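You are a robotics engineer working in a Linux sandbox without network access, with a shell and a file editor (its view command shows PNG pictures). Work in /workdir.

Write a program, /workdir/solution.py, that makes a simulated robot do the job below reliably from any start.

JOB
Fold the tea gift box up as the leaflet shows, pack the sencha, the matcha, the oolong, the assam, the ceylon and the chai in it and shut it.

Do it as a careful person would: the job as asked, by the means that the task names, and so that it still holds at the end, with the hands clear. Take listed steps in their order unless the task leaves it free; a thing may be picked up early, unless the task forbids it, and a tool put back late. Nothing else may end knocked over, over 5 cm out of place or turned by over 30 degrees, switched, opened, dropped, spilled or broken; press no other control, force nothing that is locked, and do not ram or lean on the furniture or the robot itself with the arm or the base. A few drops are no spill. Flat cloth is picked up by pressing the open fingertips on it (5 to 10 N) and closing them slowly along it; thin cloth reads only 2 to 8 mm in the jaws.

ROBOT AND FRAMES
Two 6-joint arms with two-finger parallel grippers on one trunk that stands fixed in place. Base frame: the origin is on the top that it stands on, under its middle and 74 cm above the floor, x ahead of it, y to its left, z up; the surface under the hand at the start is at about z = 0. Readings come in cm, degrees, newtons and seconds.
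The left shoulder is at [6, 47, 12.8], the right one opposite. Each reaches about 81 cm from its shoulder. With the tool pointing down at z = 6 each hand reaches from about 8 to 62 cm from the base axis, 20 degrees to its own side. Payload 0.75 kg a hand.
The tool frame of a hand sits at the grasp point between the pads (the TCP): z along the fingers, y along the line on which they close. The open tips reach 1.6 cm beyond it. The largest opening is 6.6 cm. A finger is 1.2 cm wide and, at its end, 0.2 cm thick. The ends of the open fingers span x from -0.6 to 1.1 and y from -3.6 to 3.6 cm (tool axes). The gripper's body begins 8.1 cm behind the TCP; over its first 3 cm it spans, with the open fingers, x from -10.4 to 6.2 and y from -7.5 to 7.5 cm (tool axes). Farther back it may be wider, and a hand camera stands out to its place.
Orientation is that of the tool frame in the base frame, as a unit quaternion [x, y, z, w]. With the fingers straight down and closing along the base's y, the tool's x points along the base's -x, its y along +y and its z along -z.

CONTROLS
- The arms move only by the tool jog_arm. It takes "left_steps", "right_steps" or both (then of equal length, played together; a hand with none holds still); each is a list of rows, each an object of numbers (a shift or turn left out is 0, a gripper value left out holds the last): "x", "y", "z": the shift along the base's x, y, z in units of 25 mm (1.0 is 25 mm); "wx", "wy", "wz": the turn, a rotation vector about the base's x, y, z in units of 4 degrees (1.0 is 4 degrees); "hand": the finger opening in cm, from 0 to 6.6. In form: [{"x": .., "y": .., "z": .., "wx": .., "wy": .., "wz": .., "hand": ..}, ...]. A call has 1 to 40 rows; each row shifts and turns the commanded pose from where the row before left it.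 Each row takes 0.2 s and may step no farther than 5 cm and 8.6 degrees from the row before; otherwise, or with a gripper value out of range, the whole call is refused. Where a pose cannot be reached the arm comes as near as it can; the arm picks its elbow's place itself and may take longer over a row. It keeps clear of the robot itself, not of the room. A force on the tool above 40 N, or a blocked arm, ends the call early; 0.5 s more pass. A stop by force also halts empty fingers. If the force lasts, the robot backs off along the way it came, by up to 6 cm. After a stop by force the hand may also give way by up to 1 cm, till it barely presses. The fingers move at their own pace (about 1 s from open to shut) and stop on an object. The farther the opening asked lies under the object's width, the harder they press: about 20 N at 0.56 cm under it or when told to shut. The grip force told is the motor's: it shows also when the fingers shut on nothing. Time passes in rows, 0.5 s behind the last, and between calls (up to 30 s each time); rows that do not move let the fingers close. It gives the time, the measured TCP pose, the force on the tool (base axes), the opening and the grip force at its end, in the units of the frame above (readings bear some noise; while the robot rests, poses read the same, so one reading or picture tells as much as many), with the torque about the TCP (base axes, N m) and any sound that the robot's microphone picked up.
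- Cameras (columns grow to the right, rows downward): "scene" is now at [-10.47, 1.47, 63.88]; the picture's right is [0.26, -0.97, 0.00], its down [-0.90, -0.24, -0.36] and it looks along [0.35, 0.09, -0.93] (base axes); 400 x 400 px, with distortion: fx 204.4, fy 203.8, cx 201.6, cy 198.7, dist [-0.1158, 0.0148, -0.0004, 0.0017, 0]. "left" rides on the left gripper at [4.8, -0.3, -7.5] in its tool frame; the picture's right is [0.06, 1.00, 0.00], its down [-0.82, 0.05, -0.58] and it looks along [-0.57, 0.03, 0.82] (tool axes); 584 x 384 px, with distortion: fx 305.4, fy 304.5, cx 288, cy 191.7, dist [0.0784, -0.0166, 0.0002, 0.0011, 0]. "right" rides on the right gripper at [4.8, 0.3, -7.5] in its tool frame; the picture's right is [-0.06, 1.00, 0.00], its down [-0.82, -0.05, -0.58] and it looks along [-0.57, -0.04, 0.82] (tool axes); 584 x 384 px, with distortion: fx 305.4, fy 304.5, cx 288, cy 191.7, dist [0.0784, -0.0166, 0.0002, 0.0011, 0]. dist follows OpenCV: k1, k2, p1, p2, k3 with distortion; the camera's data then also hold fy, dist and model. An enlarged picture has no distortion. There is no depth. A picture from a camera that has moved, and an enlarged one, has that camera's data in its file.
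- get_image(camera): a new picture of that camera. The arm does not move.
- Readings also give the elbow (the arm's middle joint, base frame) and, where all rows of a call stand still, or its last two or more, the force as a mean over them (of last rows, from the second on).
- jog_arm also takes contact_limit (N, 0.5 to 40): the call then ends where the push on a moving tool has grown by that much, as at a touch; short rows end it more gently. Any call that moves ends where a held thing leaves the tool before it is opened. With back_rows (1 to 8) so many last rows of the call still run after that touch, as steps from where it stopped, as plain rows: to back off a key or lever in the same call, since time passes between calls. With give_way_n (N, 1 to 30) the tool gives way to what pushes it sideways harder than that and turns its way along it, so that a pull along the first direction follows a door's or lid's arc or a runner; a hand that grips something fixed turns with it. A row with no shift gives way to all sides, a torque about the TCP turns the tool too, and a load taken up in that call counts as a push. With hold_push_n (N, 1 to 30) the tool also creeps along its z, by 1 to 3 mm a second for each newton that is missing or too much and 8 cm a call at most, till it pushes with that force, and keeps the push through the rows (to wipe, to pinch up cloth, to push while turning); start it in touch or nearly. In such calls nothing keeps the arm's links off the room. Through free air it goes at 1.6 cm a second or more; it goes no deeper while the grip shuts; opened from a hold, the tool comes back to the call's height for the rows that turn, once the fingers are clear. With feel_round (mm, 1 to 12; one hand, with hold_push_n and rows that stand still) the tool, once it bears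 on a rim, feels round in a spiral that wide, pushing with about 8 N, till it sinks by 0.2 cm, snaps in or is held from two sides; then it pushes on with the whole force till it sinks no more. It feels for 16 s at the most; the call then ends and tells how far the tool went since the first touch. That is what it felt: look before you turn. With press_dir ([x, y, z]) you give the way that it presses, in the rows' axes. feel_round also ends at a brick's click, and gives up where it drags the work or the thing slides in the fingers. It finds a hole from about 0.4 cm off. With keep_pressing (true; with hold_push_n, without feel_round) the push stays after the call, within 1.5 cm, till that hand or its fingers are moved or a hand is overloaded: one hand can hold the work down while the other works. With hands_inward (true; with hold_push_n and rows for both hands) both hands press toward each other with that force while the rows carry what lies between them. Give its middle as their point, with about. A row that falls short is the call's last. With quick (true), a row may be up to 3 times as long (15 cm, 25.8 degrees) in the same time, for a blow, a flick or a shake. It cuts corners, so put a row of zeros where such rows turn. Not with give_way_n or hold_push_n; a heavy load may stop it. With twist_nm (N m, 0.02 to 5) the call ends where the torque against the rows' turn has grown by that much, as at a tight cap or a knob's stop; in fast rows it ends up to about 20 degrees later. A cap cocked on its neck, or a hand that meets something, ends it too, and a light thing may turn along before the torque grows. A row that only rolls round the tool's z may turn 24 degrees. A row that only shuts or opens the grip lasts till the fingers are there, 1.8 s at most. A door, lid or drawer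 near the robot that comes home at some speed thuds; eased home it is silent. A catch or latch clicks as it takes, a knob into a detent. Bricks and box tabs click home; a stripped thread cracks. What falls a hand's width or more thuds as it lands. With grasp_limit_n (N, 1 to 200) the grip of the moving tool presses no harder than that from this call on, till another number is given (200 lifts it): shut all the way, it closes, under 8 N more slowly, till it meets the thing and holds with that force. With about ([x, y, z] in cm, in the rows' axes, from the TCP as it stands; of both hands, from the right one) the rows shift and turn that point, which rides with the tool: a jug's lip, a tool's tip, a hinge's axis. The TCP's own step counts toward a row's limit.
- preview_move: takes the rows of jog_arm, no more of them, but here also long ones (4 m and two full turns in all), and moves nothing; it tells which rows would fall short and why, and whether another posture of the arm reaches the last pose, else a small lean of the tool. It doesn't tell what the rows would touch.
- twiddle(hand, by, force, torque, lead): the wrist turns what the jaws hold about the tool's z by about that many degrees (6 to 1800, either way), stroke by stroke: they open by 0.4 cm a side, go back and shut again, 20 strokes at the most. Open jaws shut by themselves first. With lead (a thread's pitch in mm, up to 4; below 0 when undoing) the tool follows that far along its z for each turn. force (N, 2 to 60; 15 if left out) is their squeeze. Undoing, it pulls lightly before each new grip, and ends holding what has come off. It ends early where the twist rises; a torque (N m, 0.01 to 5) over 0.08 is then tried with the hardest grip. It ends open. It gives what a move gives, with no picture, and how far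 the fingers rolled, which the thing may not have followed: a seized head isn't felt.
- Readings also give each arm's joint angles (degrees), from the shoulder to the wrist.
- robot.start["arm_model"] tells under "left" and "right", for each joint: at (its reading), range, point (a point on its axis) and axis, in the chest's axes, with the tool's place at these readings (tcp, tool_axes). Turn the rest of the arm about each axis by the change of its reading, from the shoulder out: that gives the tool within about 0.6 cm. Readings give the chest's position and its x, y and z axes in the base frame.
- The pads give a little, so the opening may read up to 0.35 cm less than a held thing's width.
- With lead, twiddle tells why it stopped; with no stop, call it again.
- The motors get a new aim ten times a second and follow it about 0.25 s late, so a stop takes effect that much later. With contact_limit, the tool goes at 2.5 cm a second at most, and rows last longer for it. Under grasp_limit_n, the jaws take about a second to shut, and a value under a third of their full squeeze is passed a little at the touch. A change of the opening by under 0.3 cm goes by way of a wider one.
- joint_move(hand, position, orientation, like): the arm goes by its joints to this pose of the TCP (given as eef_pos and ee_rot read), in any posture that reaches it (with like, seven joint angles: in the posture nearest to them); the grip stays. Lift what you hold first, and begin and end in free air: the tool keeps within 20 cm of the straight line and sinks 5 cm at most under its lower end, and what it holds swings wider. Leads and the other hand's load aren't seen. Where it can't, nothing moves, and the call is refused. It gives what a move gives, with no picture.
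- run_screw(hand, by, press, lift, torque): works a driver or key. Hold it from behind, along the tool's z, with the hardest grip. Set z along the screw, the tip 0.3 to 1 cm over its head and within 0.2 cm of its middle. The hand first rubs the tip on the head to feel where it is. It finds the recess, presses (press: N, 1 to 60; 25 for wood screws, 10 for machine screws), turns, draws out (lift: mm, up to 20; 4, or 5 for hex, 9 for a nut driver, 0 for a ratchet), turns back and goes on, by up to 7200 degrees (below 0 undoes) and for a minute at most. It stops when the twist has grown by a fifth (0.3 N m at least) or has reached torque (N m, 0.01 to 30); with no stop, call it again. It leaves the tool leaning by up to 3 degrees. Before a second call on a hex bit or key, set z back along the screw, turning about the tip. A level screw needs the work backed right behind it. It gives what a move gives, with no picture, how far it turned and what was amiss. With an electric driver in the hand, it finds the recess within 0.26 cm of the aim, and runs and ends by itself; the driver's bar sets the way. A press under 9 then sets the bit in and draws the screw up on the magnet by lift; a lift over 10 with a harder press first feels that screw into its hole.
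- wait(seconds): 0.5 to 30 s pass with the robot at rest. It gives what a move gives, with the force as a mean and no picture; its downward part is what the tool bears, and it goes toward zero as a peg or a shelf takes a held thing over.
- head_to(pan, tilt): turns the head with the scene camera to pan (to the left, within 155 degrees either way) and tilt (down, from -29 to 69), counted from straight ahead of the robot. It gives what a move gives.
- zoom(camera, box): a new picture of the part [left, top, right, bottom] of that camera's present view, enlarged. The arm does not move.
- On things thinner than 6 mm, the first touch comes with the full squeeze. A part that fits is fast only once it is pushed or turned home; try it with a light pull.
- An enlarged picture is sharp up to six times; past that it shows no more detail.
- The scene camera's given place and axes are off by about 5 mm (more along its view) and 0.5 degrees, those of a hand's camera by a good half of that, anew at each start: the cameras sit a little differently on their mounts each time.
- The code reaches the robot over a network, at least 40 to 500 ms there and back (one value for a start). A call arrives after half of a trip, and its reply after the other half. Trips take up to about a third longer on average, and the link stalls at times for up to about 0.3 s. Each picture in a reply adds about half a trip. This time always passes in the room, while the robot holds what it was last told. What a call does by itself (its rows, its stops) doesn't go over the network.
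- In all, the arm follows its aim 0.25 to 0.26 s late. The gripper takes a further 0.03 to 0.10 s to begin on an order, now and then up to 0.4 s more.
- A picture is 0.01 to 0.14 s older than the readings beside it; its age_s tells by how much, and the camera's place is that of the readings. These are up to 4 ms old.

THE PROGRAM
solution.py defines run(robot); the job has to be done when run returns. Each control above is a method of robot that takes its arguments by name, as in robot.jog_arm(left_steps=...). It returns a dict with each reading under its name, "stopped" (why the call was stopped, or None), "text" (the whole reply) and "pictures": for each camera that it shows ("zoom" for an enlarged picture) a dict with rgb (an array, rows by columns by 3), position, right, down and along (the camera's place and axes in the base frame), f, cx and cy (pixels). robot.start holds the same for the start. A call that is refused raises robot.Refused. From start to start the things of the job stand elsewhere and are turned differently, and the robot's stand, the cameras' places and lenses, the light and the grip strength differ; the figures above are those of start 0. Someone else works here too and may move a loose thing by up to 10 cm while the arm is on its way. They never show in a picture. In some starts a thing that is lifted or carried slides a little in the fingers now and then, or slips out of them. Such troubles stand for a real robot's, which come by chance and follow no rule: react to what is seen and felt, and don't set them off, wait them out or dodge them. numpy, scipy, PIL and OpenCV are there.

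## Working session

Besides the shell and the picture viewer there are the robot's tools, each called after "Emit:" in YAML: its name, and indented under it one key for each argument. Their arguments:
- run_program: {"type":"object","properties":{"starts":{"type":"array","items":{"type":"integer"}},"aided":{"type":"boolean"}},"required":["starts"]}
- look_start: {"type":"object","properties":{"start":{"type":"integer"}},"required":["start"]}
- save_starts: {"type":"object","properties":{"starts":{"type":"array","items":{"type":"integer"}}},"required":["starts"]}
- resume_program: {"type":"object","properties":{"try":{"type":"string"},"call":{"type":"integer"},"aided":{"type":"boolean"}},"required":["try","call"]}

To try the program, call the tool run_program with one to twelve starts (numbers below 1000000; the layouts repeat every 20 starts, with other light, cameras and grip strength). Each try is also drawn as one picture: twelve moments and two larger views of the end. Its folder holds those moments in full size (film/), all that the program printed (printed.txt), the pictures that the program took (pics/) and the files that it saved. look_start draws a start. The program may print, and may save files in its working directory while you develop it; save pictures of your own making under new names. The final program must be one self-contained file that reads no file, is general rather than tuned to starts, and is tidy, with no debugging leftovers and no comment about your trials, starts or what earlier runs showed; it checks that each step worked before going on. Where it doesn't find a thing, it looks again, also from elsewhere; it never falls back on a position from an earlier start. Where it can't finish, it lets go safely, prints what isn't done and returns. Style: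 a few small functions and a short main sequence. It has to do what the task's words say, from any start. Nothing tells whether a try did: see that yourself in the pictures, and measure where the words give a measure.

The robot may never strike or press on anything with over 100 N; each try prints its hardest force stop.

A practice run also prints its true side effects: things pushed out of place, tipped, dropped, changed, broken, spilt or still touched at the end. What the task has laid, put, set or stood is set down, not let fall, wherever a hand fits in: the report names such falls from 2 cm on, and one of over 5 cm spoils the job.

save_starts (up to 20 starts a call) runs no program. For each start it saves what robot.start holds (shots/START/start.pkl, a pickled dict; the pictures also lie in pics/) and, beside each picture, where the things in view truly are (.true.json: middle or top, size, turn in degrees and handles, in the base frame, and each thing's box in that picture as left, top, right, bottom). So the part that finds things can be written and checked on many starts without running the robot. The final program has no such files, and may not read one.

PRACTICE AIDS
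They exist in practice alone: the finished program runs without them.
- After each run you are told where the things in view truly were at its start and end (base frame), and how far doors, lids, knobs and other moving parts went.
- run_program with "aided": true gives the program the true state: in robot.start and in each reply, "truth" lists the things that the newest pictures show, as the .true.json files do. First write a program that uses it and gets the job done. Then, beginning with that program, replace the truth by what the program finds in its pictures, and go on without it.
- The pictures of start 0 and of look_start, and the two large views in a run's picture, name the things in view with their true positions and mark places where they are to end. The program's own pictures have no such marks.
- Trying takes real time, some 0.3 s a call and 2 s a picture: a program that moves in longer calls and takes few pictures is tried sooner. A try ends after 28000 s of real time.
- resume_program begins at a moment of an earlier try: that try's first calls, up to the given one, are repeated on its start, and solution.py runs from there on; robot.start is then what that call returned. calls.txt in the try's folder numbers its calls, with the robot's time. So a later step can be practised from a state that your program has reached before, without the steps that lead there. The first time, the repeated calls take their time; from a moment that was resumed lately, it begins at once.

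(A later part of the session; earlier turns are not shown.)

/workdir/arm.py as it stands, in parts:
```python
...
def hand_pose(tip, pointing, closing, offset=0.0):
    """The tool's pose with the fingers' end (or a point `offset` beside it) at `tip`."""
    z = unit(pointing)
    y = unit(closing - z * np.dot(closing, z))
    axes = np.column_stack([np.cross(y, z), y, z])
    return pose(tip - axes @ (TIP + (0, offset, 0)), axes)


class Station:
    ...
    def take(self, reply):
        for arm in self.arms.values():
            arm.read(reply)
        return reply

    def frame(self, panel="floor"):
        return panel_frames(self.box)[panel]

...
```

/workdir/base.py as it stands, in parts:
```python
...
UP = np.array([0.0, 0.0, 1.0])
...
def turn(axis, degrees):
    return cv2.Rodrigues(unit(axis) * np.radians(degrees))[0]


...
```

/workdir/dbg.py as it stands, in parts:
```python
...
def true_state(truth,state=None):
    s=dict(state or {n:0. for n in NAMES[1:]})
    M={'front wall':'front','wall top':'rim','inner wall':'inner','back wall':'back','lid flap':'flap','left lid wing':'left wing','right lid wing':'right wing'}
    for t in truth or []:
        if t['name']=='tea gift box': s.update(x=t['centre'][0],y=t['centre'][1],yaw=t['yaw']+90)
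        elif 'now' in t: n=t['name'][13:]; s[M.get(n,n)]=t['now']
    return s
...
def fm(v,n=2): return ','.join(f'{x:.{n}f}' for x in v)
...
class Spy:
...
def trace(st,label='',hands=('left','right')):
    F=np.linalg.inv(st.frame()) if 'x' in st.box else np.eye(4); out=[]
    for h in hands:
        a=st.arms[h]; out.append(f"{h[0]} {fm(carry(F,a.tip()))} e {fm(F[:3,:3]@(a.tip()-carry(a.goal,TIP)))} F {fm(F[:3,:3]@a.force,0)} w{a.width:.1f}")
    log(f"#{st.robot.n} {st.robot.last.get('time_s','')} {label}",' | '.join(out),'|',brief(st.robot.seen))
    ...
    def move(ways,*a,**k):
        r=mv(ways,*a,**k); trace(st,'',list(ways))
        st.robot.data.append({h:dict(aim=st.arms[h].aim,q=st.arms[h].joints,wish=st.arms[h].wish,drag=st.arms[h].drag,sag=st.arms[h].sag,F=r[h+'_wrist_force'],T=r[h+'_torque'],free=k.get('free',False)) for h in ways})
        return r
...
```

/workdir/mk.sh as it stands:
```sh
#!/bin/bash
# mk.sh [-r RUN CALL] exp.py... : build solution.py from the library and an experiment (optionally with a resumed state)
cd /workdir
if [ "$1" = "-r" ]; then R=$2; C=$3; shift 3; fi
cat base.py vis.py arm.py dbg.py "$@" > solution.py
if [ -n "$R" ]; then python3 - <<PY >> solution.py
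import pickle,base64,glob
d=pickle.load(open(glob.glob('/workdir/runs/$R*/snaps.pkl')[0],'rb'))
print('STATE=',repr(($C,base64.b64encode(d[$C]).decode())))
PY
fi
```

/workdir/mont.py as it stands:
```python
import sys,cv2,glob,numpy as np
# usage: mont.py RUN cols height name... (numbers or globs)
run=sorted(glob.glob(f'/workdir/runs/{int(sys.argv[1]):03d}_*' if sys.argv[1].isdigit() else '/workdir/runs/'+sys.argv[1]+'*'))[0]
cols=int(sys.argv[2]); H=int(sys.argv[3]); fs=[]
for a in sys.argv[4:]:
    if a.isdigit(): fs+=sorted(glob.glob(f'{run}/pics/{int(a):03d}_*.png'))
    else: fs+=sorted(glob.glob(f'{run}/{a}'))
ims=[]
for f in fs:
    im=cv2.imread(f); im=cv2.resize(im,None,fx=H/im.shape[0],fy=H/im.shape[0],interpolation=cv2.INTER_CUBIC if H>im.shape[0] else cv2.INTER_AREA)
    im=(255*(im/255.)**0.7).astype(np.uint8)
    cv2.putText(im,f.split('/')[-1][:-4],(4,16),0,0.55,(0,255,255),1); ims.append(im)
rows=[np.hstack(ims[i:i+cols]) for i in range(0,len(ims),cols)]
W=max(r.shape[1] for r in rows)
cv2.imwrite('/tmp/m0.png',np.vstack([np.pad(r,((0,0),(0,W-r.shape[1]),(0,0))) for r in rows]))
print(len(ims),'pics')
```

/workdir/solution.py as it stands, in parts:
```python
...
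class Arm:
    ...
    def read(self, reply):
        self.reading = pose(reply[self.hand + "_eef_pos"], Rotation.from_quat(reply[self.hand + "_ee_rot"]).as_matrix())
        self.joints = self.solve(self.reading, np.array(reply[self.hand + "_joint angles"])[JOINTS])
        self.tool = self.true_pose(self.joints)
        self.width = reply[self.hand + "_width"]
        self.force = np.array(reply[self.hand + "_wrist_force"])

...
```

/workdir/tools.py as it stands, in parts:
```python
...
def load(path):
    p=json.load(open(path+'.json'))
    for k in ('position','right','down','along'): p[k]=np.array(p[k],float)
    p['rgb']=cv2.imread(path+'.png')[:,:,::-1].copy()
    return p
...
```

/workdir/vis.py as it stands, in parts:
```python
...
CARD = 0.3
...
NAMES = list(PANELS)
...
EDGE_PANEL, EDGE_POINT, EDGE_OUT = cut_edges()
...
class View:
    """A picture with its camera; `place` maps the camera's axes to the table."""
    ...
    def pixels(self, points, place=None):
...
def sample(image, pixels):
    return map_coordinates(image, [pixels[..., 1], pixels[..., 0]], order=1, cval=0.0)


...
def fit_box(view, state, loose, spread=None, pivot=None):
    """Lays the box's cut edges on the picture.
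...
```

View /tmp/m0.png

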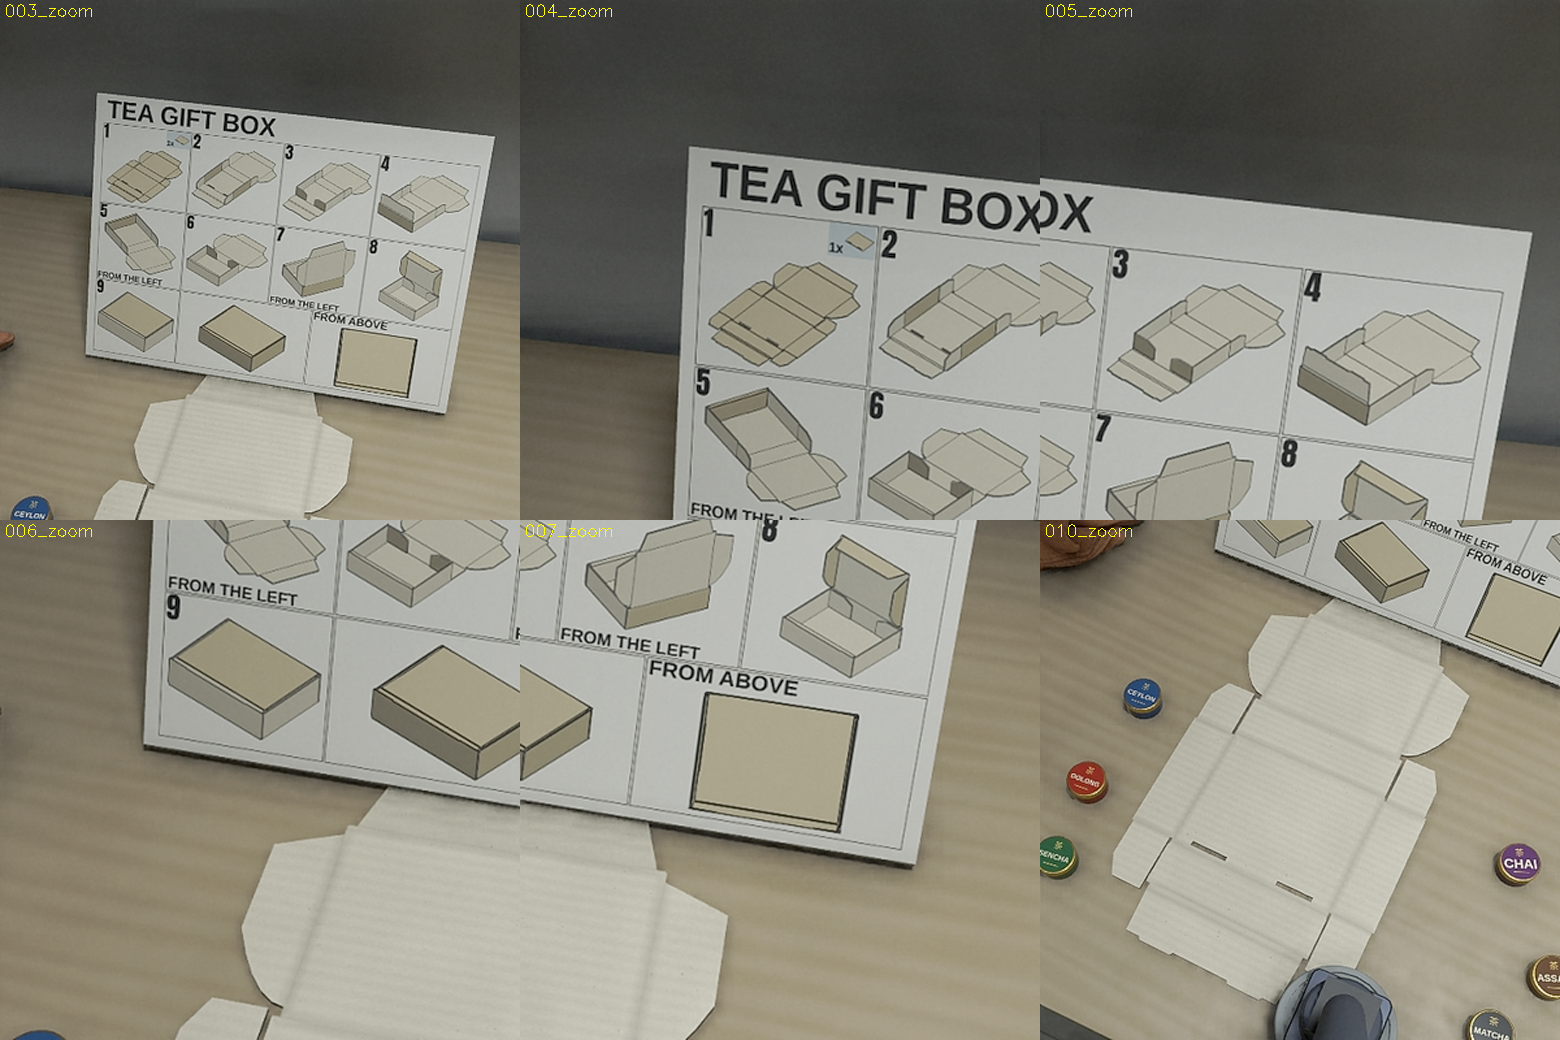

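```bash
cd /workdir
cat > e11.py <<'E'
def main(st):
    robot=st.robot; L,R=st.arms['left'],st.arms['right']
    F0=st.frame(); Y=np.array([0,1.,0])
    def P(p,tilt=50,az=45):
        n=turn(UP,-az)@Y; t=np.radians(tilt); return F0@hand_pose(np.array(p),-UP*np.cos(t)-n*np.sin(t),n,3.3)
    def at(th,r=3.2,tilt=40,az=25,x=1.):
        t=np.radians(th); e=np.array([0,np.cos(t),np.sin(t)]); nn=np.array([0,-np.sin(t),np.cos(t)])
        return P(np.array([x,8.15,.15])+r*e-.15*nn,tilt,az)
    for k in range(2):
        st.take(robot.wait(seconds=4)); trace(st,'wait',['left'])
    st.move({'left':[at(a) for a in range(90,39,-10)]},step=.8)
    for k in range(2):
        st.take(robot.wait(seconds=2)); trace(st,'wait',['left'])
    for k in range(2):
        st.move({'left':[at(a) for a in range(50,101,10)]},step=.8)
        st.move({'left':[at(a) for a in range(90,39,-10)]},step=.8)
E
./mk.sh -r 037 26 e11.py; cat runs/037_start1/calls.txt | tail -20
```

```text
11 22.5 s jog_arm
12 24.8 s jog_arm
13 25.3 s get_image
14 28.8 s jog_arm
15 31.9 s jog_arm
16 33.9 s jog_arm
17 35.8 s jog_arm
18 38.0 s jog_arm
19 38.4 s get_image
20 41.0 s jog_arm
21 41.5 s get_image
22 44.9 s jog_arm
23 46.9 s jog_arm
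24 49.0 s jog_arm
25 52.1 s jog_arm
26 53.9 s jog_arm
27 56.2 s jog_arm
28 59.4 s jog_arm
29 62.0 s jog_arm
30 62.6 s get_image
```

Emit:
resume_program:
  try: "runs/037_start1"
  call: 26
  aided: true

```text
start 1: the program ran to its end; ended at 81 s after 9 calls; force stops 0; side effects: tea box is still touched; picture: runs/038_start1/film.png
truly, at the start (base frame, cm): tea gift box middle [16.7, 9.0, 0.2], turned -87.0 degrees; sencha middle [6.4, 29.3, 1.0], turned -135.0 degrees; tea gift box inside top [16.9, 9.0, 0.3], turned -87.0 degrees; matcha middle [4.8, -11.7, 1.0], turned -106.0 degrees; oolong middle [15.0, 28.7, 1.0], turned -110.0 degrees; assam middle [11.3, -13.6, 1.0], turned -99.0 degrees; ceylon middle [24.8, 28.7, 1.0], turned -88.0 degrees; chai middle [21.3, -14.9, 1.0], turned -101.0 degrees; orange t-shirt middle [41.0, 52.3, 2.2], its own corners (two of the hem, then the upper outer ends) [[38.7, 57.3, 0.3], [41.6, 51.9, 0.2], [34.8, 49.1, 0.1], [52.5, 56.7, 0.2]], the middle of its top edge [44.5, 47.8, 0.2], 22% lying open; tea gift box left lid wing middle [33.8, 19.3, 0.2], turned to 0.0 degrees (shut 90.0, open 0.0); tea gift box left back ear middle [25.0, 19.9, 0.2], turned to 0.0 degrees (shut 90.0, open 0.0); tea gift box left side middle [16.1, 19.4, 0.2], turned to -0.0 degrees (shut 90.0, open 0.0); tea gift box lid middle [34.0, 9.9, 0.2], turned to 0.0 degrees (shut 90.0, open 0.0); box leaflet middle [52.8, 10.9, 13.4], turned -87.0 degrees; tea gift box lid flap middle [41.9, 10.4, 0.2], turned to -0.1 degrees (shut 90.0, open 0.0); tea gift box back wall middle [25.6, 9.5, 0.2], turned to 0.0 degrees (shut 90.0, open 0.0)
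truly, at the end (base frame, cm): tea gift box middle [15.3, 9.2, 0.2], turned -78.0 degrees; sencha middle [6.4, 29.3, 1.0], turned -135.0 degrees; tea gift box inside top [15.4, 9.2, 0.3], turned -78.0 degrees; matcha middle [4.8, -11.7, 1.0], turned -106.0 degrees; oolong middle [15.0, 28.7, 1.0], turned -110.0 degrees; assam middle [11.3, -13.6, 1.0], turned -99.0 degrees; ceylon middle [23.7, 28.7, 1.0], turned -88.0 degrees; chai middle [21.3, -14.9, 1.0], turned -101.0 degrees; tea gift box left side middle [13.3, 18.1, 2.2], turned to 65.3 degrees (shut 90.0, open 0.0); tea gift box left back ear middle [22.0, 19.5, 2.4], turned to 12.0 degrees (shut 90.0, open 0.0); tea gift box right side middle [17.5, -1.0, 0.2], turned to 0.2 degrees (shut 90.0, open 0.0); tea gift box front wall middle [6.5, 7.3, 0.2], turned to 1.1 degrees (shut 90.0, open 0.0); tea gift box back wall middle [24.0, 11.1, 0.2], turned to 0.1 degrees (shut 90.0, open 0.0); tea gift box right front ear middle [8.5, -2.9, 0.2], turned to 1.1 degrees (shut 90.0, open 0.0); tea gift box wall top middle [4.0, 6.7, 0.2], turned to 0.0 degrees (shut 90.0, open 0.0); tea gift box left front ear middle [4.3, 16.1, 2.2], turned to -0.0 degrees (shut 90.0, open 0.0)
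truly, parts that move: tea gift box left lid wing turns from 90 (shut) to 0 (open) degrees: 0 at the start, 0 to 0 on the way, -0 at the end; tea gift box left back ear turns from 90 (shut) to 0 (open) degrees: 0 at the start, 0 to 24.6 on the way, 12 at the end; tea gift box left side turns from 90 (shut) to 0 (open) degrees: -0 at the start, -0 to 112 on the way, 65.3 at the end; tea gift box lid turns from 90 (shut) to 0 (open) degrees: 0 at the start, 0 to 0 on the way, 0 at the end; tea gift box lid flap turns from 90 (shut) to 0 (open) degrees: -0.1 at the start, -0.1 to -0.1 on the way, -0.1 at the end; tea gift box back wall turns from 90 (shut) to 0 (open) degrees: 0 at the start, -4.3 to 0.1 on the way, 0.1 at the end; tea gift box right side turns from 90 (shut) to 0 (open) degrees: 0.1 at the start, 0.1 to 0.2 on the way, 0.2 at the end; tea gift box front wall turns from 90 (shut) to 0 (open) degrees: 0.2 at the start, 0.2 to 1.3 on the way, 1.1 at the end
```

```bash
cd /workdir && cat $(ls -d runs/* | tail -1)/log.txt
```

```text
#27 59.0 wait l 0.09,5.81,5.10 e 0.16,0.36,-0.35 F -3,12,1 w6.6 | x=15.2 y=9.2 yaw=12 LS=111 LBE=15 front=1 back=-4 RFE=1
#28 64.0 wait l 0.14,5.76,5.10 e 0.21,0.31,-0.35 F -3,10,-0 w6.6 | x=15.2 y=9.2 yaw=12 LS=112 LBE=13 front=1 back=-4 RFE=1
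#29 66.2  l 0.03,8.40,4.22 e 0.09,-0.01,0.01 F -0,-0,2 w6.6 | x=15.2 y=9.2 yaw=12 LS=65 LBE=12 front=1 RFE=1
#30 69.2 wait l -0.01,8.44,4.17 e 0.06,0.03,-0.04 F 1,1,2 w6.6 | x=15.2 y=9.2 yaw=12 LS=65 LBE=12 front=1 RFE=1
#31 72.2 wait l -0.02,8.47,4.11 e 0.05,0.07,-0.10 F -0,-0,1 w6.6 | x=15.2 y=9.2 yaw=12 LS=65 LBE=12 front=1 RFE=1
#32 74.3  l 0.13,5.83,5.19 e 0.20,0.38,-0.25 F -3,12,3 w6.6 | x=15.2 y=9.2 yaw=12 LS=110 LBE=12 front=1 back=-3 RFE=1
#33 76.5  l -0.08,8.41,4.25 e -0.02,0.01,0.04 F 2,-1,4 w6.6 | x=15.2 y=9.2 yaw=12 LS=65 LBE=12 front=1 RFE=1
#34 78.7  l 0.03,5.84,5.24 e 0.09,0.39,-0.21 F -3,11,4 w6.6 | x=15.3 y=9.2 yaw=12 LS=109 LBE=12 front=1 back=-2 RFE=1
#35 81.0  l -0.07,8.51,4.28 e -0.00,0.10,0.06 F 1,-1,4 w6.6 | x=15.3 y=9.2 yaw=12 LS=65 LBE=12 front=1 RFE=1
```

```bash
cd /workdir && python3 - <<'E'
import pickle,numpy as np
np.set_printoptions(precision=2,suppress=True,linewidth=200)
for n in (0,1,5):
    s=pickle.load(open(f'shots/{n}/start.pkl','rb'))
    for h in ('left','right'):
        m=s['arm_model'][h]
        if n==0: print(h,'range',m['range'],'\npoint',m['point'],'\naxis',m['axis'],m['at'],m['tcp'])
    print(s['chest position'],s['head pan, tilt'],s['left_eef_pos'],s['right_eef_pos'],s['pictures']['scene']['position'])
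for n in range(20):
    s=pickle.load(open(f'shots/{n}/start.pkl','rb')); print(n,s['head pan, tilt'],s['left_eef_pos'],s['right_eef_pos'],s['chest position'])
E
python3 mont.py 3 2 600 7 8 9 13
```

```text
left range [[-175.0, 175.0], [-104.0, 70.0], [0.0, 0.0], [2.0, 178.0], [-175.0, 175.0], [-105.0, 126.0], [-175.0, 175.0]] 
point [[6.0, 47.0, -4.8], [6.0, 47.0, 0.0], [6.0, 47.0, 0.0], [2.35, 48.77, 30.32], [20.23, 40.12, 32.7], [29.17, 35.8, 33.89], [29.05, 35.87, 23.41]] 
axis [[0.0, 0.0, -1.0], [0.4353, 0.9003, 0.0], [0.0, 0.0, 0.0], [0.4353, 0.9003, 0.0], [-0.8939, 0.4322, -0.119], [0.4352, 0.9003, 0.0013], [0.0106, -0.0066, 0.9999]] [25.81, -18.85, 0.0, 102.01, -0.07, 97.55, 25.71] [28.96, 35.93, 13.92]
right range [[-175.0, 175.0], [-104.0, 70.0], [0.0, 0.0], [2.0, 178.0], [-175.0, 175.0], [-105.0, 126.0], [-175.0, 175.0]] 
point [[6.0, -47.0, -4.8], [6.0, -47.0, 0.0], [6.0, -47.0, 0.0], [9.96, -47.0, 30.33], [29.87, -47.01, 28.44], [39.82, -47.01, 27.49], [39.67, -47.04, 17.02]] 
axis [[0.0, 0.0, 1.0], [0.0003, 1.0, 0.0], [0.0, 0.0, 0.0], [0.0003, 1.0, 0.0], [0.9955, -0.0003, -0.0947], [0.0, 1.0, -0.0025], [-0.0147, -0.0025, -0.9999]] [-0.02, -3.79, 0.0, 99.23, -0.14, 85.41, -0.22] [39.54, -47.06, 7.52]
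[0.0, 0.01, 12.8] [14.8, 68.8] [28.96, 35.92, 26.72] [39.54, -47.07, 20.32] [-10.47   1.47  63.88]
[0.02, -0.0, 12.79] [17.0, 68.8] [32.48, 36.03, 24.13] [39.5, -46.91, 20.33] [-10.52   1.67  63.88]
[0.01, 0.01, 12.81] [11.1, 65.7] [33.28, 45.92, 23.25] [39.55, -47.05, 20.29] [-9.99  1.18 64.2 ]
0 [14.8, 68.8] [28.96, 35.92, 26.72] [39.54, -47.07, 20.32] [0.0, 0.01, 12.8]
1 [17.0, 68.8] [32.48, 36.03, 24.13] [39.5, -46.91, 20.33] [0.02, -0.0, 12.79]
2 [18.9, 68.8] [35.58, 38.0, 25.22] [28.88, 0.94, 20.46] [0.0, -0.02, 12.79]
3 [10.7, 57.3] [31.16, 40.07, 30.43] [39.54, -46.98, 20.32] [0.01, -0.02, 12.79]
4 [21.9, 61.4] [38.69, 41.15, 26.59] [39.52, -46.92, 20.34] [-0.02, -0.0, 12.8]
5 [11.1, 65.7] [33.28, 45.92, 23.25] [39.55, -47.05, 20.29] [0.01, 0.01, 12.81]
6 [18.1, 68.8] [35.83, 46.43, 27.8] [28.89, 0.82, 20.44] [0.0, -0.01, 12.81]
7 [7.5, 66.2] [30.31, 28.88, 30.49] [39.57, -47.1, 20.35] [0.0, -0.01, 12.79]
8 [22.4, 61.8] [28.32, 37.09, 29.41] [39.52, -46.96, 20.32] [0.0, 0.01, 12.82]
9 [11.6, 68.8] [31.1, 35.46, 29.36] [39.54, -46.95, 20.33] [0.0, -0.0, 12.82]
10 [14.0, 68.8] [33.86, 44.11, 29.58] [39.53, -46.91, 20.31] [0.0, 0.02, 12.8]
11 [20.3, 61.2] [40.12, 36.15, 27.23] [35.29, -2.46, 20.54] [0.0, -0.0, 12.8]
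12 [14.7, 68.5] [33.69, 41.83, 31.19] [28.95, 0.43, 20.74] [0.01, -0.01, 12.81]
13 [8.8, 68.7] [28.69, 30.5, 29.88] [28.87, -1.08, 20.49] [0.01, 0.01, 12.81]
14 [9.5, 62.0] [32.11, 35.21, 26.36] [39.54, -46.99, 20.34] [0.0, -0.01, 12.8]
15 [1.7, 60.8] [33.69, 34.19, 24.45] [39.55, -47.01, 20.34] [0.0, -0.02, 12.8]
16 [14.2, 60.9] [26.06, 39.06, 32.08] [28.85, -0.38, 20.48] [-0.01, -0.02, 12.8]
17 [4.4, 68.8] [31.78, 37.84, 31.35] [35.26, -2.4, 20.49] [-0.01, -0.01, 12.8]
18 [16.3, 68.8] [31.92, 43.53, 28.36] [39.52, -47.06, 20.32] [0.01, -0.01, 12.8]
19 [14.8, 60.3] [29.63, 36.34, 33.87] [39.55, -46.96, 20.34] [0.02, 0.0, 12.79]
4 pics
```

View /tmp/m0.png

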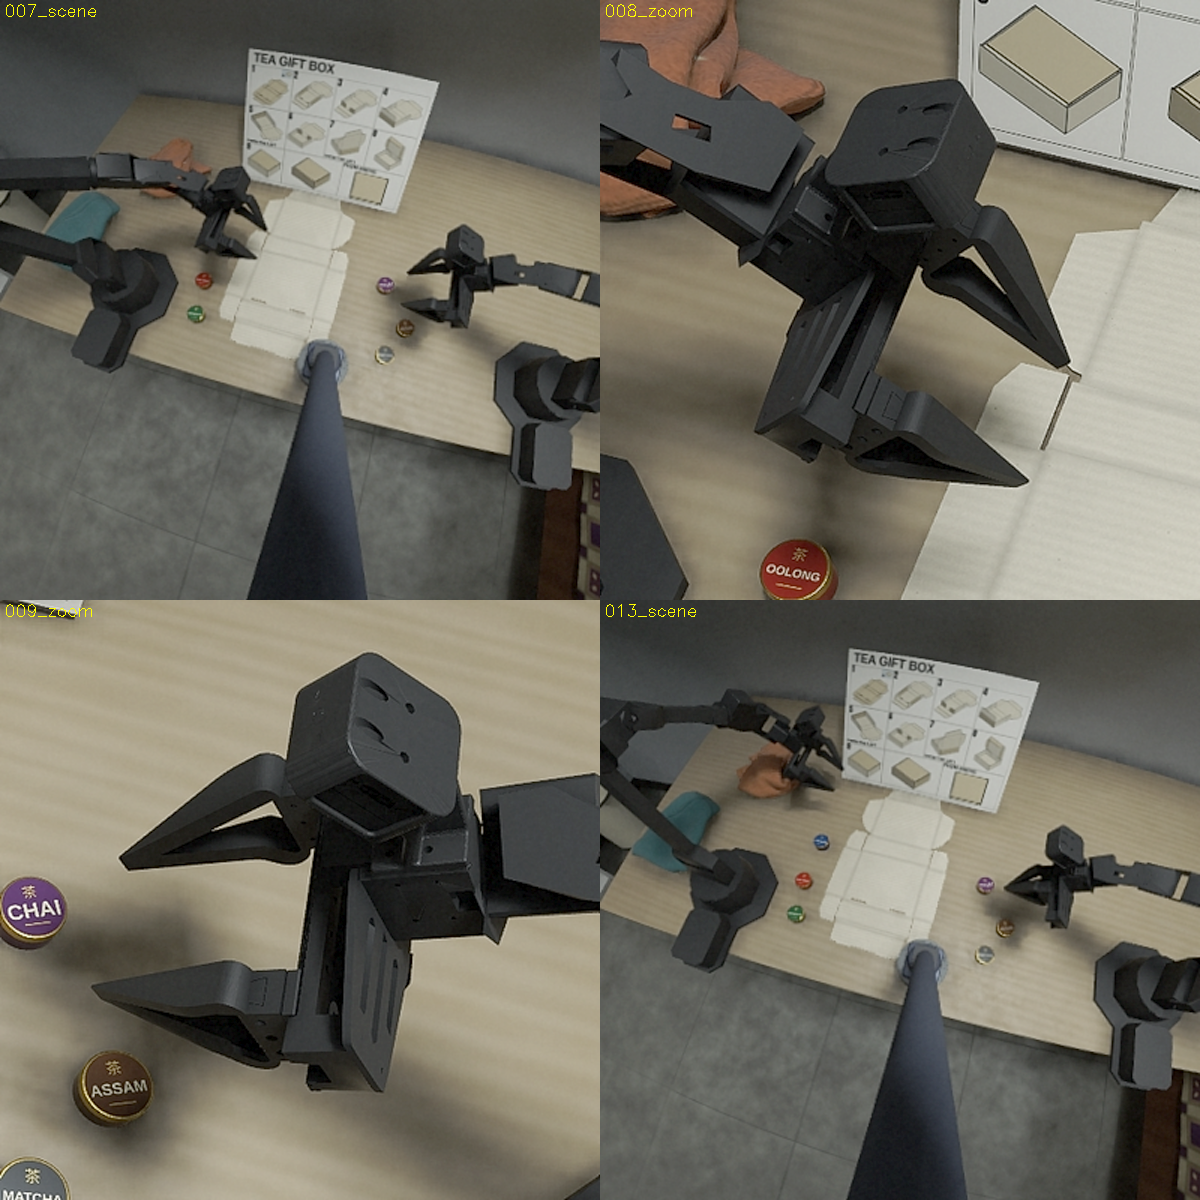

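```bash
cd /workdir && sed -n '/^def main/,/^STATE/p' runs/019_start1/solution.py | cut -c1-260 | grep -v '^STATE'; cat runs/018*/log.txt; python3 - <<'E'
import json
d=json.load(open('shots/1/pics/000_scene.true.json')); print([ (t['name']) for t in d['things']])
print(open('runs/002_start0/pics/010_zoom.json').read()[:900])
E
grep -n "zoom" runs/002_start0/solution.py
```

```text
def main(st):
    robot=st.robot; L,R=st.arms['left'],st.arms['right']; L.sag=np.array([0.1,-.4,-.45,0,-.15,0])
    F0=st.frame(); B=F0[:3,:3]
    n=unit([1,1.85,0]); c=np.array([10.5,11.86,0])
    def P(p,tilt=20,n=n):
        t=np.radians(tilt); return F0@hand_pose(np.array(p),-UP*np.cos(t)-n*np.sin(t),n,3.3)
    st.move({'left':[pose([0,0,2])@L.goal,P(c+.4*n+2*UP),P(c+.3*n+UP)]},step=2,free=True)
    log(st.calibrate('left'))
    st.move({'left':[P(c+.3*n+.05*UP),P(c-.6*n+0*UP)]},step=.3)
    p0=carry(np.linalg.inv(F0),L.tip(3.3)); log(p0,(p0-c)@n)
    F=22
    def way(side,ear):
        T=np.linalg.inv(F0)@panel_frames({**st.box,'left side':side,'left back ear':ear})['left back ear']
        return P(carry(T,p0+.2*UP)-.2*UP),-B@T[:3,:3]@n*F
    st.move({'left':[way(0,0),way(6,16)]},step=.25)
    st.move({'left':[way(7,30)]},step=.25)
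    st.move({'left':[way(7,45)]},step=.25)
    st.move({'left':[pose(B@n*1.5)@L.goal]},step=.3)
    st.hand_view('left')
#12 25.0  l 9.09,9.37,2.09 e -0.08,-0.03,-0.04 F 1,-1,3 w6.6 | x=16.7 y=9.0 yaw=3
(np.int64(121), np.int64(124))
#14 28.0  l 9.12,9.25,1.15 e -0.03,-0.11,0.07 F -1,2,12 w6.6 | x=16.7 y=9.0 yaw=3
#15 29.7  l 9.23,9.11,1.17 e 0.49,0.51,0.09 F -8,15,13 w6.6 | x=16.7 y=9.0 yaw=3
[10.59 11.91  0.06] 0.0830856207501704
#16 32.1  l 9.04,9.00,1.19 e -0.07,-0.18,0.01 F 12,5,-4 w6.6 | x=16.7 y=9.0 yaw=3
#17 33.8  l 8.85,9.10,1.60 e -0.24,-0.06,-0.10 F 6,9,-4 w6.6 | x=16.7 y=9.0 yaw=3 LBE=5 LS=1
#18 35.6  l 8.80,9.08,2.09 e -0.23,-0.03,-0.10 F 5,9,-4 w6.6 | x=16.7 y=9.0 yaw=3 LBE=9 LS=4
#19 37.2  l 8.74,9.06,2.44 e -0.20,0.00,-0.18 F 7,8,-3 w6.6 | x=16.7 y=9.0 yaw=3 LBE=13 LS=4
#20 38.8  l 8.66,8.97,2.83 e -0.16,-0.02,-0.20 F 4,9,-3 w6.6 | x=16.7 y=9.0 yaw=3 LBE=16 LS=6
#21 40.4  l 6.65,7.98,3.23 e -2.01,-0.94,-0.21 F 3,-2,-2 w6.6 | x=16.7 y=9.0 yaw=3 LBE=2
#23 43.2  l 9.38,10.44,3.19 e -0.00,0.20,-0.24 F 4,-5,-3 w6.6 | x=16.7 y=9.0 yaw=3 LBE=2
['tea gift box', 'sencha', 'tea gift box inside', 'matcha', 'oolong', 'assam', 'ceylon', 'chai', 'orange t-shirt', 'tea gift box left lid wing', 'tea gift box left back ear', 'tea gift box left side', 'tea gift box lid', 'box leaflet', 'tea gift box lid flap', 'tea gift box back wall']
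{"position": [-10.81, 2.43, 63.89], "right": [0.4238, -0.9057, 0.0], "down": [-0.8438, -0.3948, -0.3635], "along": [0.3293, 0.1541, -0.9316], "f": 561.9, "cx": 164.1, "cy": 257.6, "age_s": 0.022}
15:    r=robot.zoom(camera='scene',box=[int(c[0]-70),int(c[1]-70),int(c[0]+70),int(c[1]+70)]); save('z0',r,'zoom')
16:    print(r['text']); print({k:(v if k!='rgb' else v.shape) for k,v in r['pictures']['zoom'].items()})
20:            r=robot.zoom(camera='scene',box=[int(c[0]+dx-35),int(c[1]+dy-35),int(c[0]+dx+35),int(c[1]+dy+35)]); save(f'z{k}',r,'zoom'); k+=1
24:    r=robot.zoom(camera='scene',box=[int(c[0]-70),int(c[1]-70),int(c[0]+70),int(c[1]+70)]); save('b0',r,'zoom')
26:    r=robot.zoom(camera='scene',box=[int(c[0]-45),int(c[1]-45),int(c[0]+45),int(c[1]+45)]); save('b1',r,'zoom')
```

```bash
cd /workdir && python3 - <<'E'
import cv2,numpy as np
ims=[cv2.imread(f'shots/{n}/pics/000_scene.png')[60:300,80:320] for n in range(20)]
cv2.imwrite('/tmp/m0.png',cv2.resize(np.vstack([np.hstack(ims[i:i+5]) for i in range(0,20,5)]),None,fx=1.3,fy=1.3,interpolation=cv2.INTER_CUBIC))
E
```

```text
(no output)
```

View /tmp/m0.png

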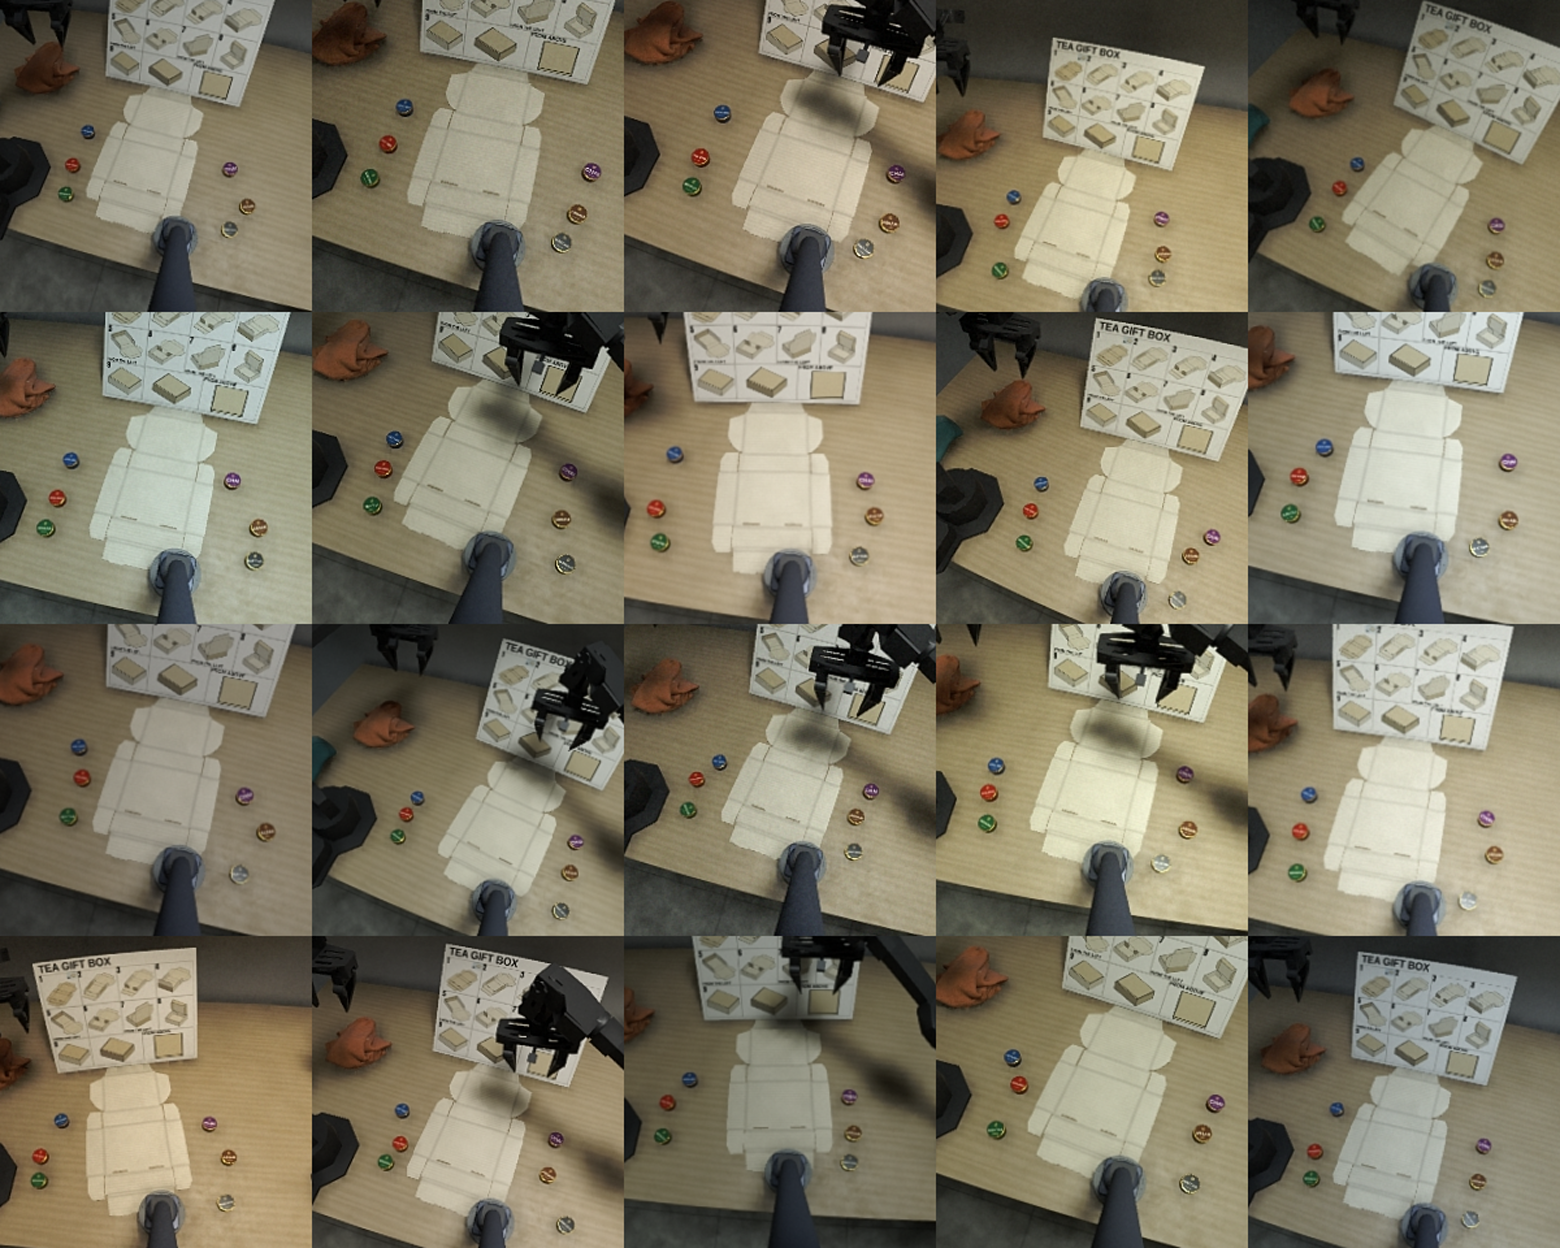

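```bash
cd /workdir && python3 - <<'E'
import json,numpy as np
for n in range(20):
    T={t['name']:t for t in json.load(open(f'shots/{n}/pics/000_scene.true.json'))['things']}
    b=T['tea gift box']; a=np.radians(b['yaw']+90); R=np.array([[np.cos(a),np.sin(a)],[-np.sin(a),np.cos(a)]])
    print(n,'%.1f %.1f %.0f'%(*b['centre'][:2],b['yaw']+90),'|',' '.join('%s(%.0f,%.1f)'%(k[:3],*(R@(np.array(T[k]['centre'][:2])-b['centre'][:2]))) for k in ('sencha','oolong','ceylon','matcha','assam','chai')))
E
```

```text
0 16.6 12.4 -2 | sen(-13,16.5) ool(-5,18.1) cey(5,18.1) mat(-10,-25.0) ass(-3,-28.1) cha(5,-21.9)
1 16.7 9.0 3 | sen(-9,20.8) ool(-1,19.8) cey(9,19.2) mat(-13,-20.0) ass(-7,-22.3) cha(3,-24.1)
2 16.7 5.4 -1 | sen(-12,20.8) ool(-5,21.9) cey(7,21.9) mat(-12,-16.1) ass(-5,-19.6) cha(6,-18.5)
3 16.7 10.5 -8 | sen(-16,13.1) ool(-5,18.8) cey(3,19.2) mat(-6,-23.1) ass(0,-23.2) cha(10,-21.0)
4 17.0 12.6 -9 | sen(-16,15.6) ool(-6,16.9) cey(3,17.3) mat(-9,-25.5) ass(-2,-24.5) cha(6,-21.5)
5 16.5 7.5 -2 | sen(-13,21.6) ool(-5,21.6) cey(5,22.0) mat(-10,-23.8) ass(-2,-23.9) cha(8,-16.7)
6 16.9 10.7 -5 | sen(-15,14.8) ool(-7,16.9) cey(1,18.2) mat(-11,-26.7) ass(-2,-23.1) cha(9,-21.3)
7 16.6 5.7 6 | sen(-11,23.2) ool(-3,25.3) cey(10,23.3) mat(-13,-17.8) ass(-4,-21.7) cha(4,-20.5)
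8 17.1 5.5 4 | sen(-13,21.7) ool(-5,23.6) cey(4,24.1) mat(-15,-16.2) ass(-4,-17.3) cha(2,-21.6)
9 16.4 7.4 3 | sen(-12,21.2) ool(-3,21.7) cey(4,18.1) mat(-13,-17.7) ass(-6,-23.2) cha(7,-22.6)
10 16.5 8.0 0 | sen(-11,17.7) ool(-1,17.8) cey(7,21.3) mat(-14,-20.1) ass(-4,-24.4) cha(3,-18.7)
11 17.5 3.8 -8 | sen(-14,22.9) ool(-7,24.7) cey(-1,24.9) mat(-11,-20.9) ass(-2,-19.7) cha(7,-18.6)
12 16.9 8.3 -6 | sen(-13,20.2) ool(-5,21.9) cey(2,18.6) mat(-9,-20.0) ass(-0,-18.3) cha(7,-20.1)
13 16.5 4.8 -7 | sen(-14,21.0) ool(-7,23.6) cey(-0,24.7) mat(-12,-17.2) ass(-3,-21.5) cha(10,-18.5)
14 16.9 9.9 -1 | sen(-15,16.8) ool(-5,19.4) cey(4,20.6) mat(-13,-19.7) ass(-3,-24.4) cha(6,-22.1)
15 16.7 6.9 9 | sen(-6,24.2) ool(-0,24.2) cey(10,19.1) mat(-17,-19.0) ass(-6,-22.3) cha(4,-19.6)
16 17.1 9.4 -4 | sen(-11,17.7) ool(-5,16.4) cey(4,20.1) mat(-12,-26.7) ass(-1,-20.4) cha(8,-20.6)
17 17.0 3.1 5 | sen(-8,27.9) ool(1,27.7) cey(7,22.8) mat(-15,-15.7) ass(-8,-17.3) cha(1,-17.3)
18 16.5 8.5 -6 | sen(-15,17.7) ool(-3,18.0) cey(2,22.7) mat(-10,-23.4) ass(1,-22.9) cha(9,-23.8)
19 17.0 12.0 0 | sen(-13,16.8) ool(-6,18.8) cey(7,17.9) mat(-13,-21.8) ass(-4,-22.3) cha(6,-22.5)
```

```bash
cd /workdir && cat > find.py <<'E'


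def find_blank(view):
    """Roughly where the flat blank lies: its outline is slid and turned over a plan of the table."""
    cell, span = 0.5, 60
    grid = np.stack(np.meshgrid(np.arange(-30, 80, cell), np.arange(-60, 60, cell), [CARD], indexing="ij"), -1)[:, :, 0]
    plan = sample(np.clip(view.light, 0.4, 1.1), view.pixels(grid)).astype(np.float32)
    rises = np.gradient(cv2.GaussianBlur(plan, (0, 0), 1.2))
    best = []
    for yaw in range(-45, 46, 3):
        axes = turn(UP, yaw)[:2, :2]
        rows, columns = (np.rint(EDGE_POINT @ axes.T / cell).astype(int) + span).T
        score = 0
        for rise, out in zip(rises, (EDGE_OUT @ axes.T).T):
            outline = np.zeros((2 * span + 1, 2 * span + 1), np.float32)
            np.add.at(outline, (rows, columns), -out)
            score = score + cv2.filter2D(np.clip(rise, -0.04, 0.04), -1, outline, borderType=cv2.BORDER_CONSTANT)
        best.append((score.max(), yaw, *grid[np.unravel_index(score.argmax(), score.shape)][:2]))
    _, yaw, x, y = max(best)
    return {"x": x, "y": y, "yaw": yaw}

E
cat > /tmp/t1.py <<'E'
import pickle,json,time
exec(open('/workdir/base.py').read()+open('/workdir/vis.py').read()+open('/workdir/find.py').read()+open('/workdir/dbg.py').read())
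for n in range(20):
    s=pickle.load(open(f'/workdir/shots/{n}/start.pkl','rb')); T=true_state(json.load(open(f'/workdir/shots/{n}/pics/000_scene.true.json'))['things'])
    v=View(s['pictures']['scene']); t=time.time(); b=find_blank(v); t1=time.time()
    st={k:0. for k in NAMES[1:]}|b
    st2,shift,q,_=fit_box(v,st,{'x':.7,'y':.7,'yaw':2.},np.diag([.01,.01,.8,.01,.01,.01])**2)
    print(n,fm([b[k]-T[k] for k in b],1),'|',fm([st2[k]-T[k] for k in b]),fm(shift[:3,3]),q,'%.1f %.1f'%(t1-t,time.time()-t1))
E
python3 /tmp/t1.py
```

```text
0 -0.1,0.1,-1.0 | -0.48,0.13,0.25 0.00,-0.00,-0.21 (np.int64(462), np.int64(496)) 0.4 0.7
1 0.8,0.0,0.0 | 0.54,-0.22,0.06 0.00,0.00,-0.66 (np.int64(475), np.int64(496)) 0.3 0.7
2 -0.2,0.6,1.0 | -0.41,0.83,-0.09 0.00,-0.00,-0.47 (np.int64(449), np.int64(496)) 0.3 0.6
3 -0.7,1.0,-1.0 | -0.70,0.83,0.10 -0.00,0.00,-0.77 (np.int64(440), np.int64(496)) 0.3 0.7
4 -0.5,0.4,0.0 | -0.99,0.04,-0.45 0.00,0.00,-1.41 (np.int64(446), np.int64(496)) 0.5 1.0
5 0.0,0.0,-1.0 | -0.18,-0.23,-0.17 -0.00,0.00,-1.09 (np.int64(450), np.int64(496)) 0.4 0.9
6 0.1,1.8,-1.0 | -0.04,1.41,0.02 0.00,0.00,-0.84 (np.int64(468), np.int64(496)) 0.3 0.8
7 -0.1,0.8,0.0 | -0.28,0.68,0.41 0.00,0.00,-0.16 (np.int64(431), np.int64(496)) 0.5 1.3
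8 -0.1,0.0,-1.0 | -0.31,-0.07,0.68 0.00,0.00,-0.29 (np.int64(445), np.int64(496)) 0.4 0.7
9 0.1,0.6,0.0 | 0.06,0.46,0.04 -0.00,0.00,-0.77 (np.int64(434), np.int64(496)) 0.3 0.7
10 -0.5,0.0,0.0 | -0.49,-0.15,0.10 -0.00,0.00,-1.03 (np.int64(445), np.int64(496)) 0.3 0.8
11 0.5,0.7,-1.0 | -0.15,0.52,-0.03 0.00,0.00,-1.29 (np.int64(429), np.int64(496)) 0.3 0.9
12 0.1,0.2,0.0 | 0.09,-0.05,-0.04 -0.00,0.00,-0.43 (np.int64(453), np.int64(496)) 0.3 0.8
13 0.5,-0.3,1.0 | -0.55,-0.26,0.01 0.00,-0.00,-2.62 (np.int64(440), np.int64(496)) 0.3 0.8
14 0.6,0.1,1.0 | 0.14,0.02,0.27 0.00,-0.00,-1.40 (np.int64(430), np.int64(496)) 0.4 0.8
15 0.8,0.1,0.0 | 0.72,-0.24,0.27 -0.00,0.00,-1.13 (np.int64(442), np.int64(496)) 0.3 0.7
16 -0.1,-0.4,-2.0 | -0.05,-0.50,-1.07 0.00,0.00,0.05 (np.int64(443), np.int64(496)) 0.3 0.8
17 0.5,0.4,1.0 | 0.26,0.34,0.31 0.00,0.00,-0.65 (np.int64(425), np.int64(496)) 0.3 0.7
18 0.0,0.5,0.0 | 0.11,0.02,0.16 -0.00,0.00,-0.91 (np.int64(448), np.int64(496)) 0.3 0.8
19 -1.0,0.0,0.0 | -0.71,0.22,0.12 0.00,-0.00,0.49 (np.int64(450), np.int64(496)) 0.3 0.7
```

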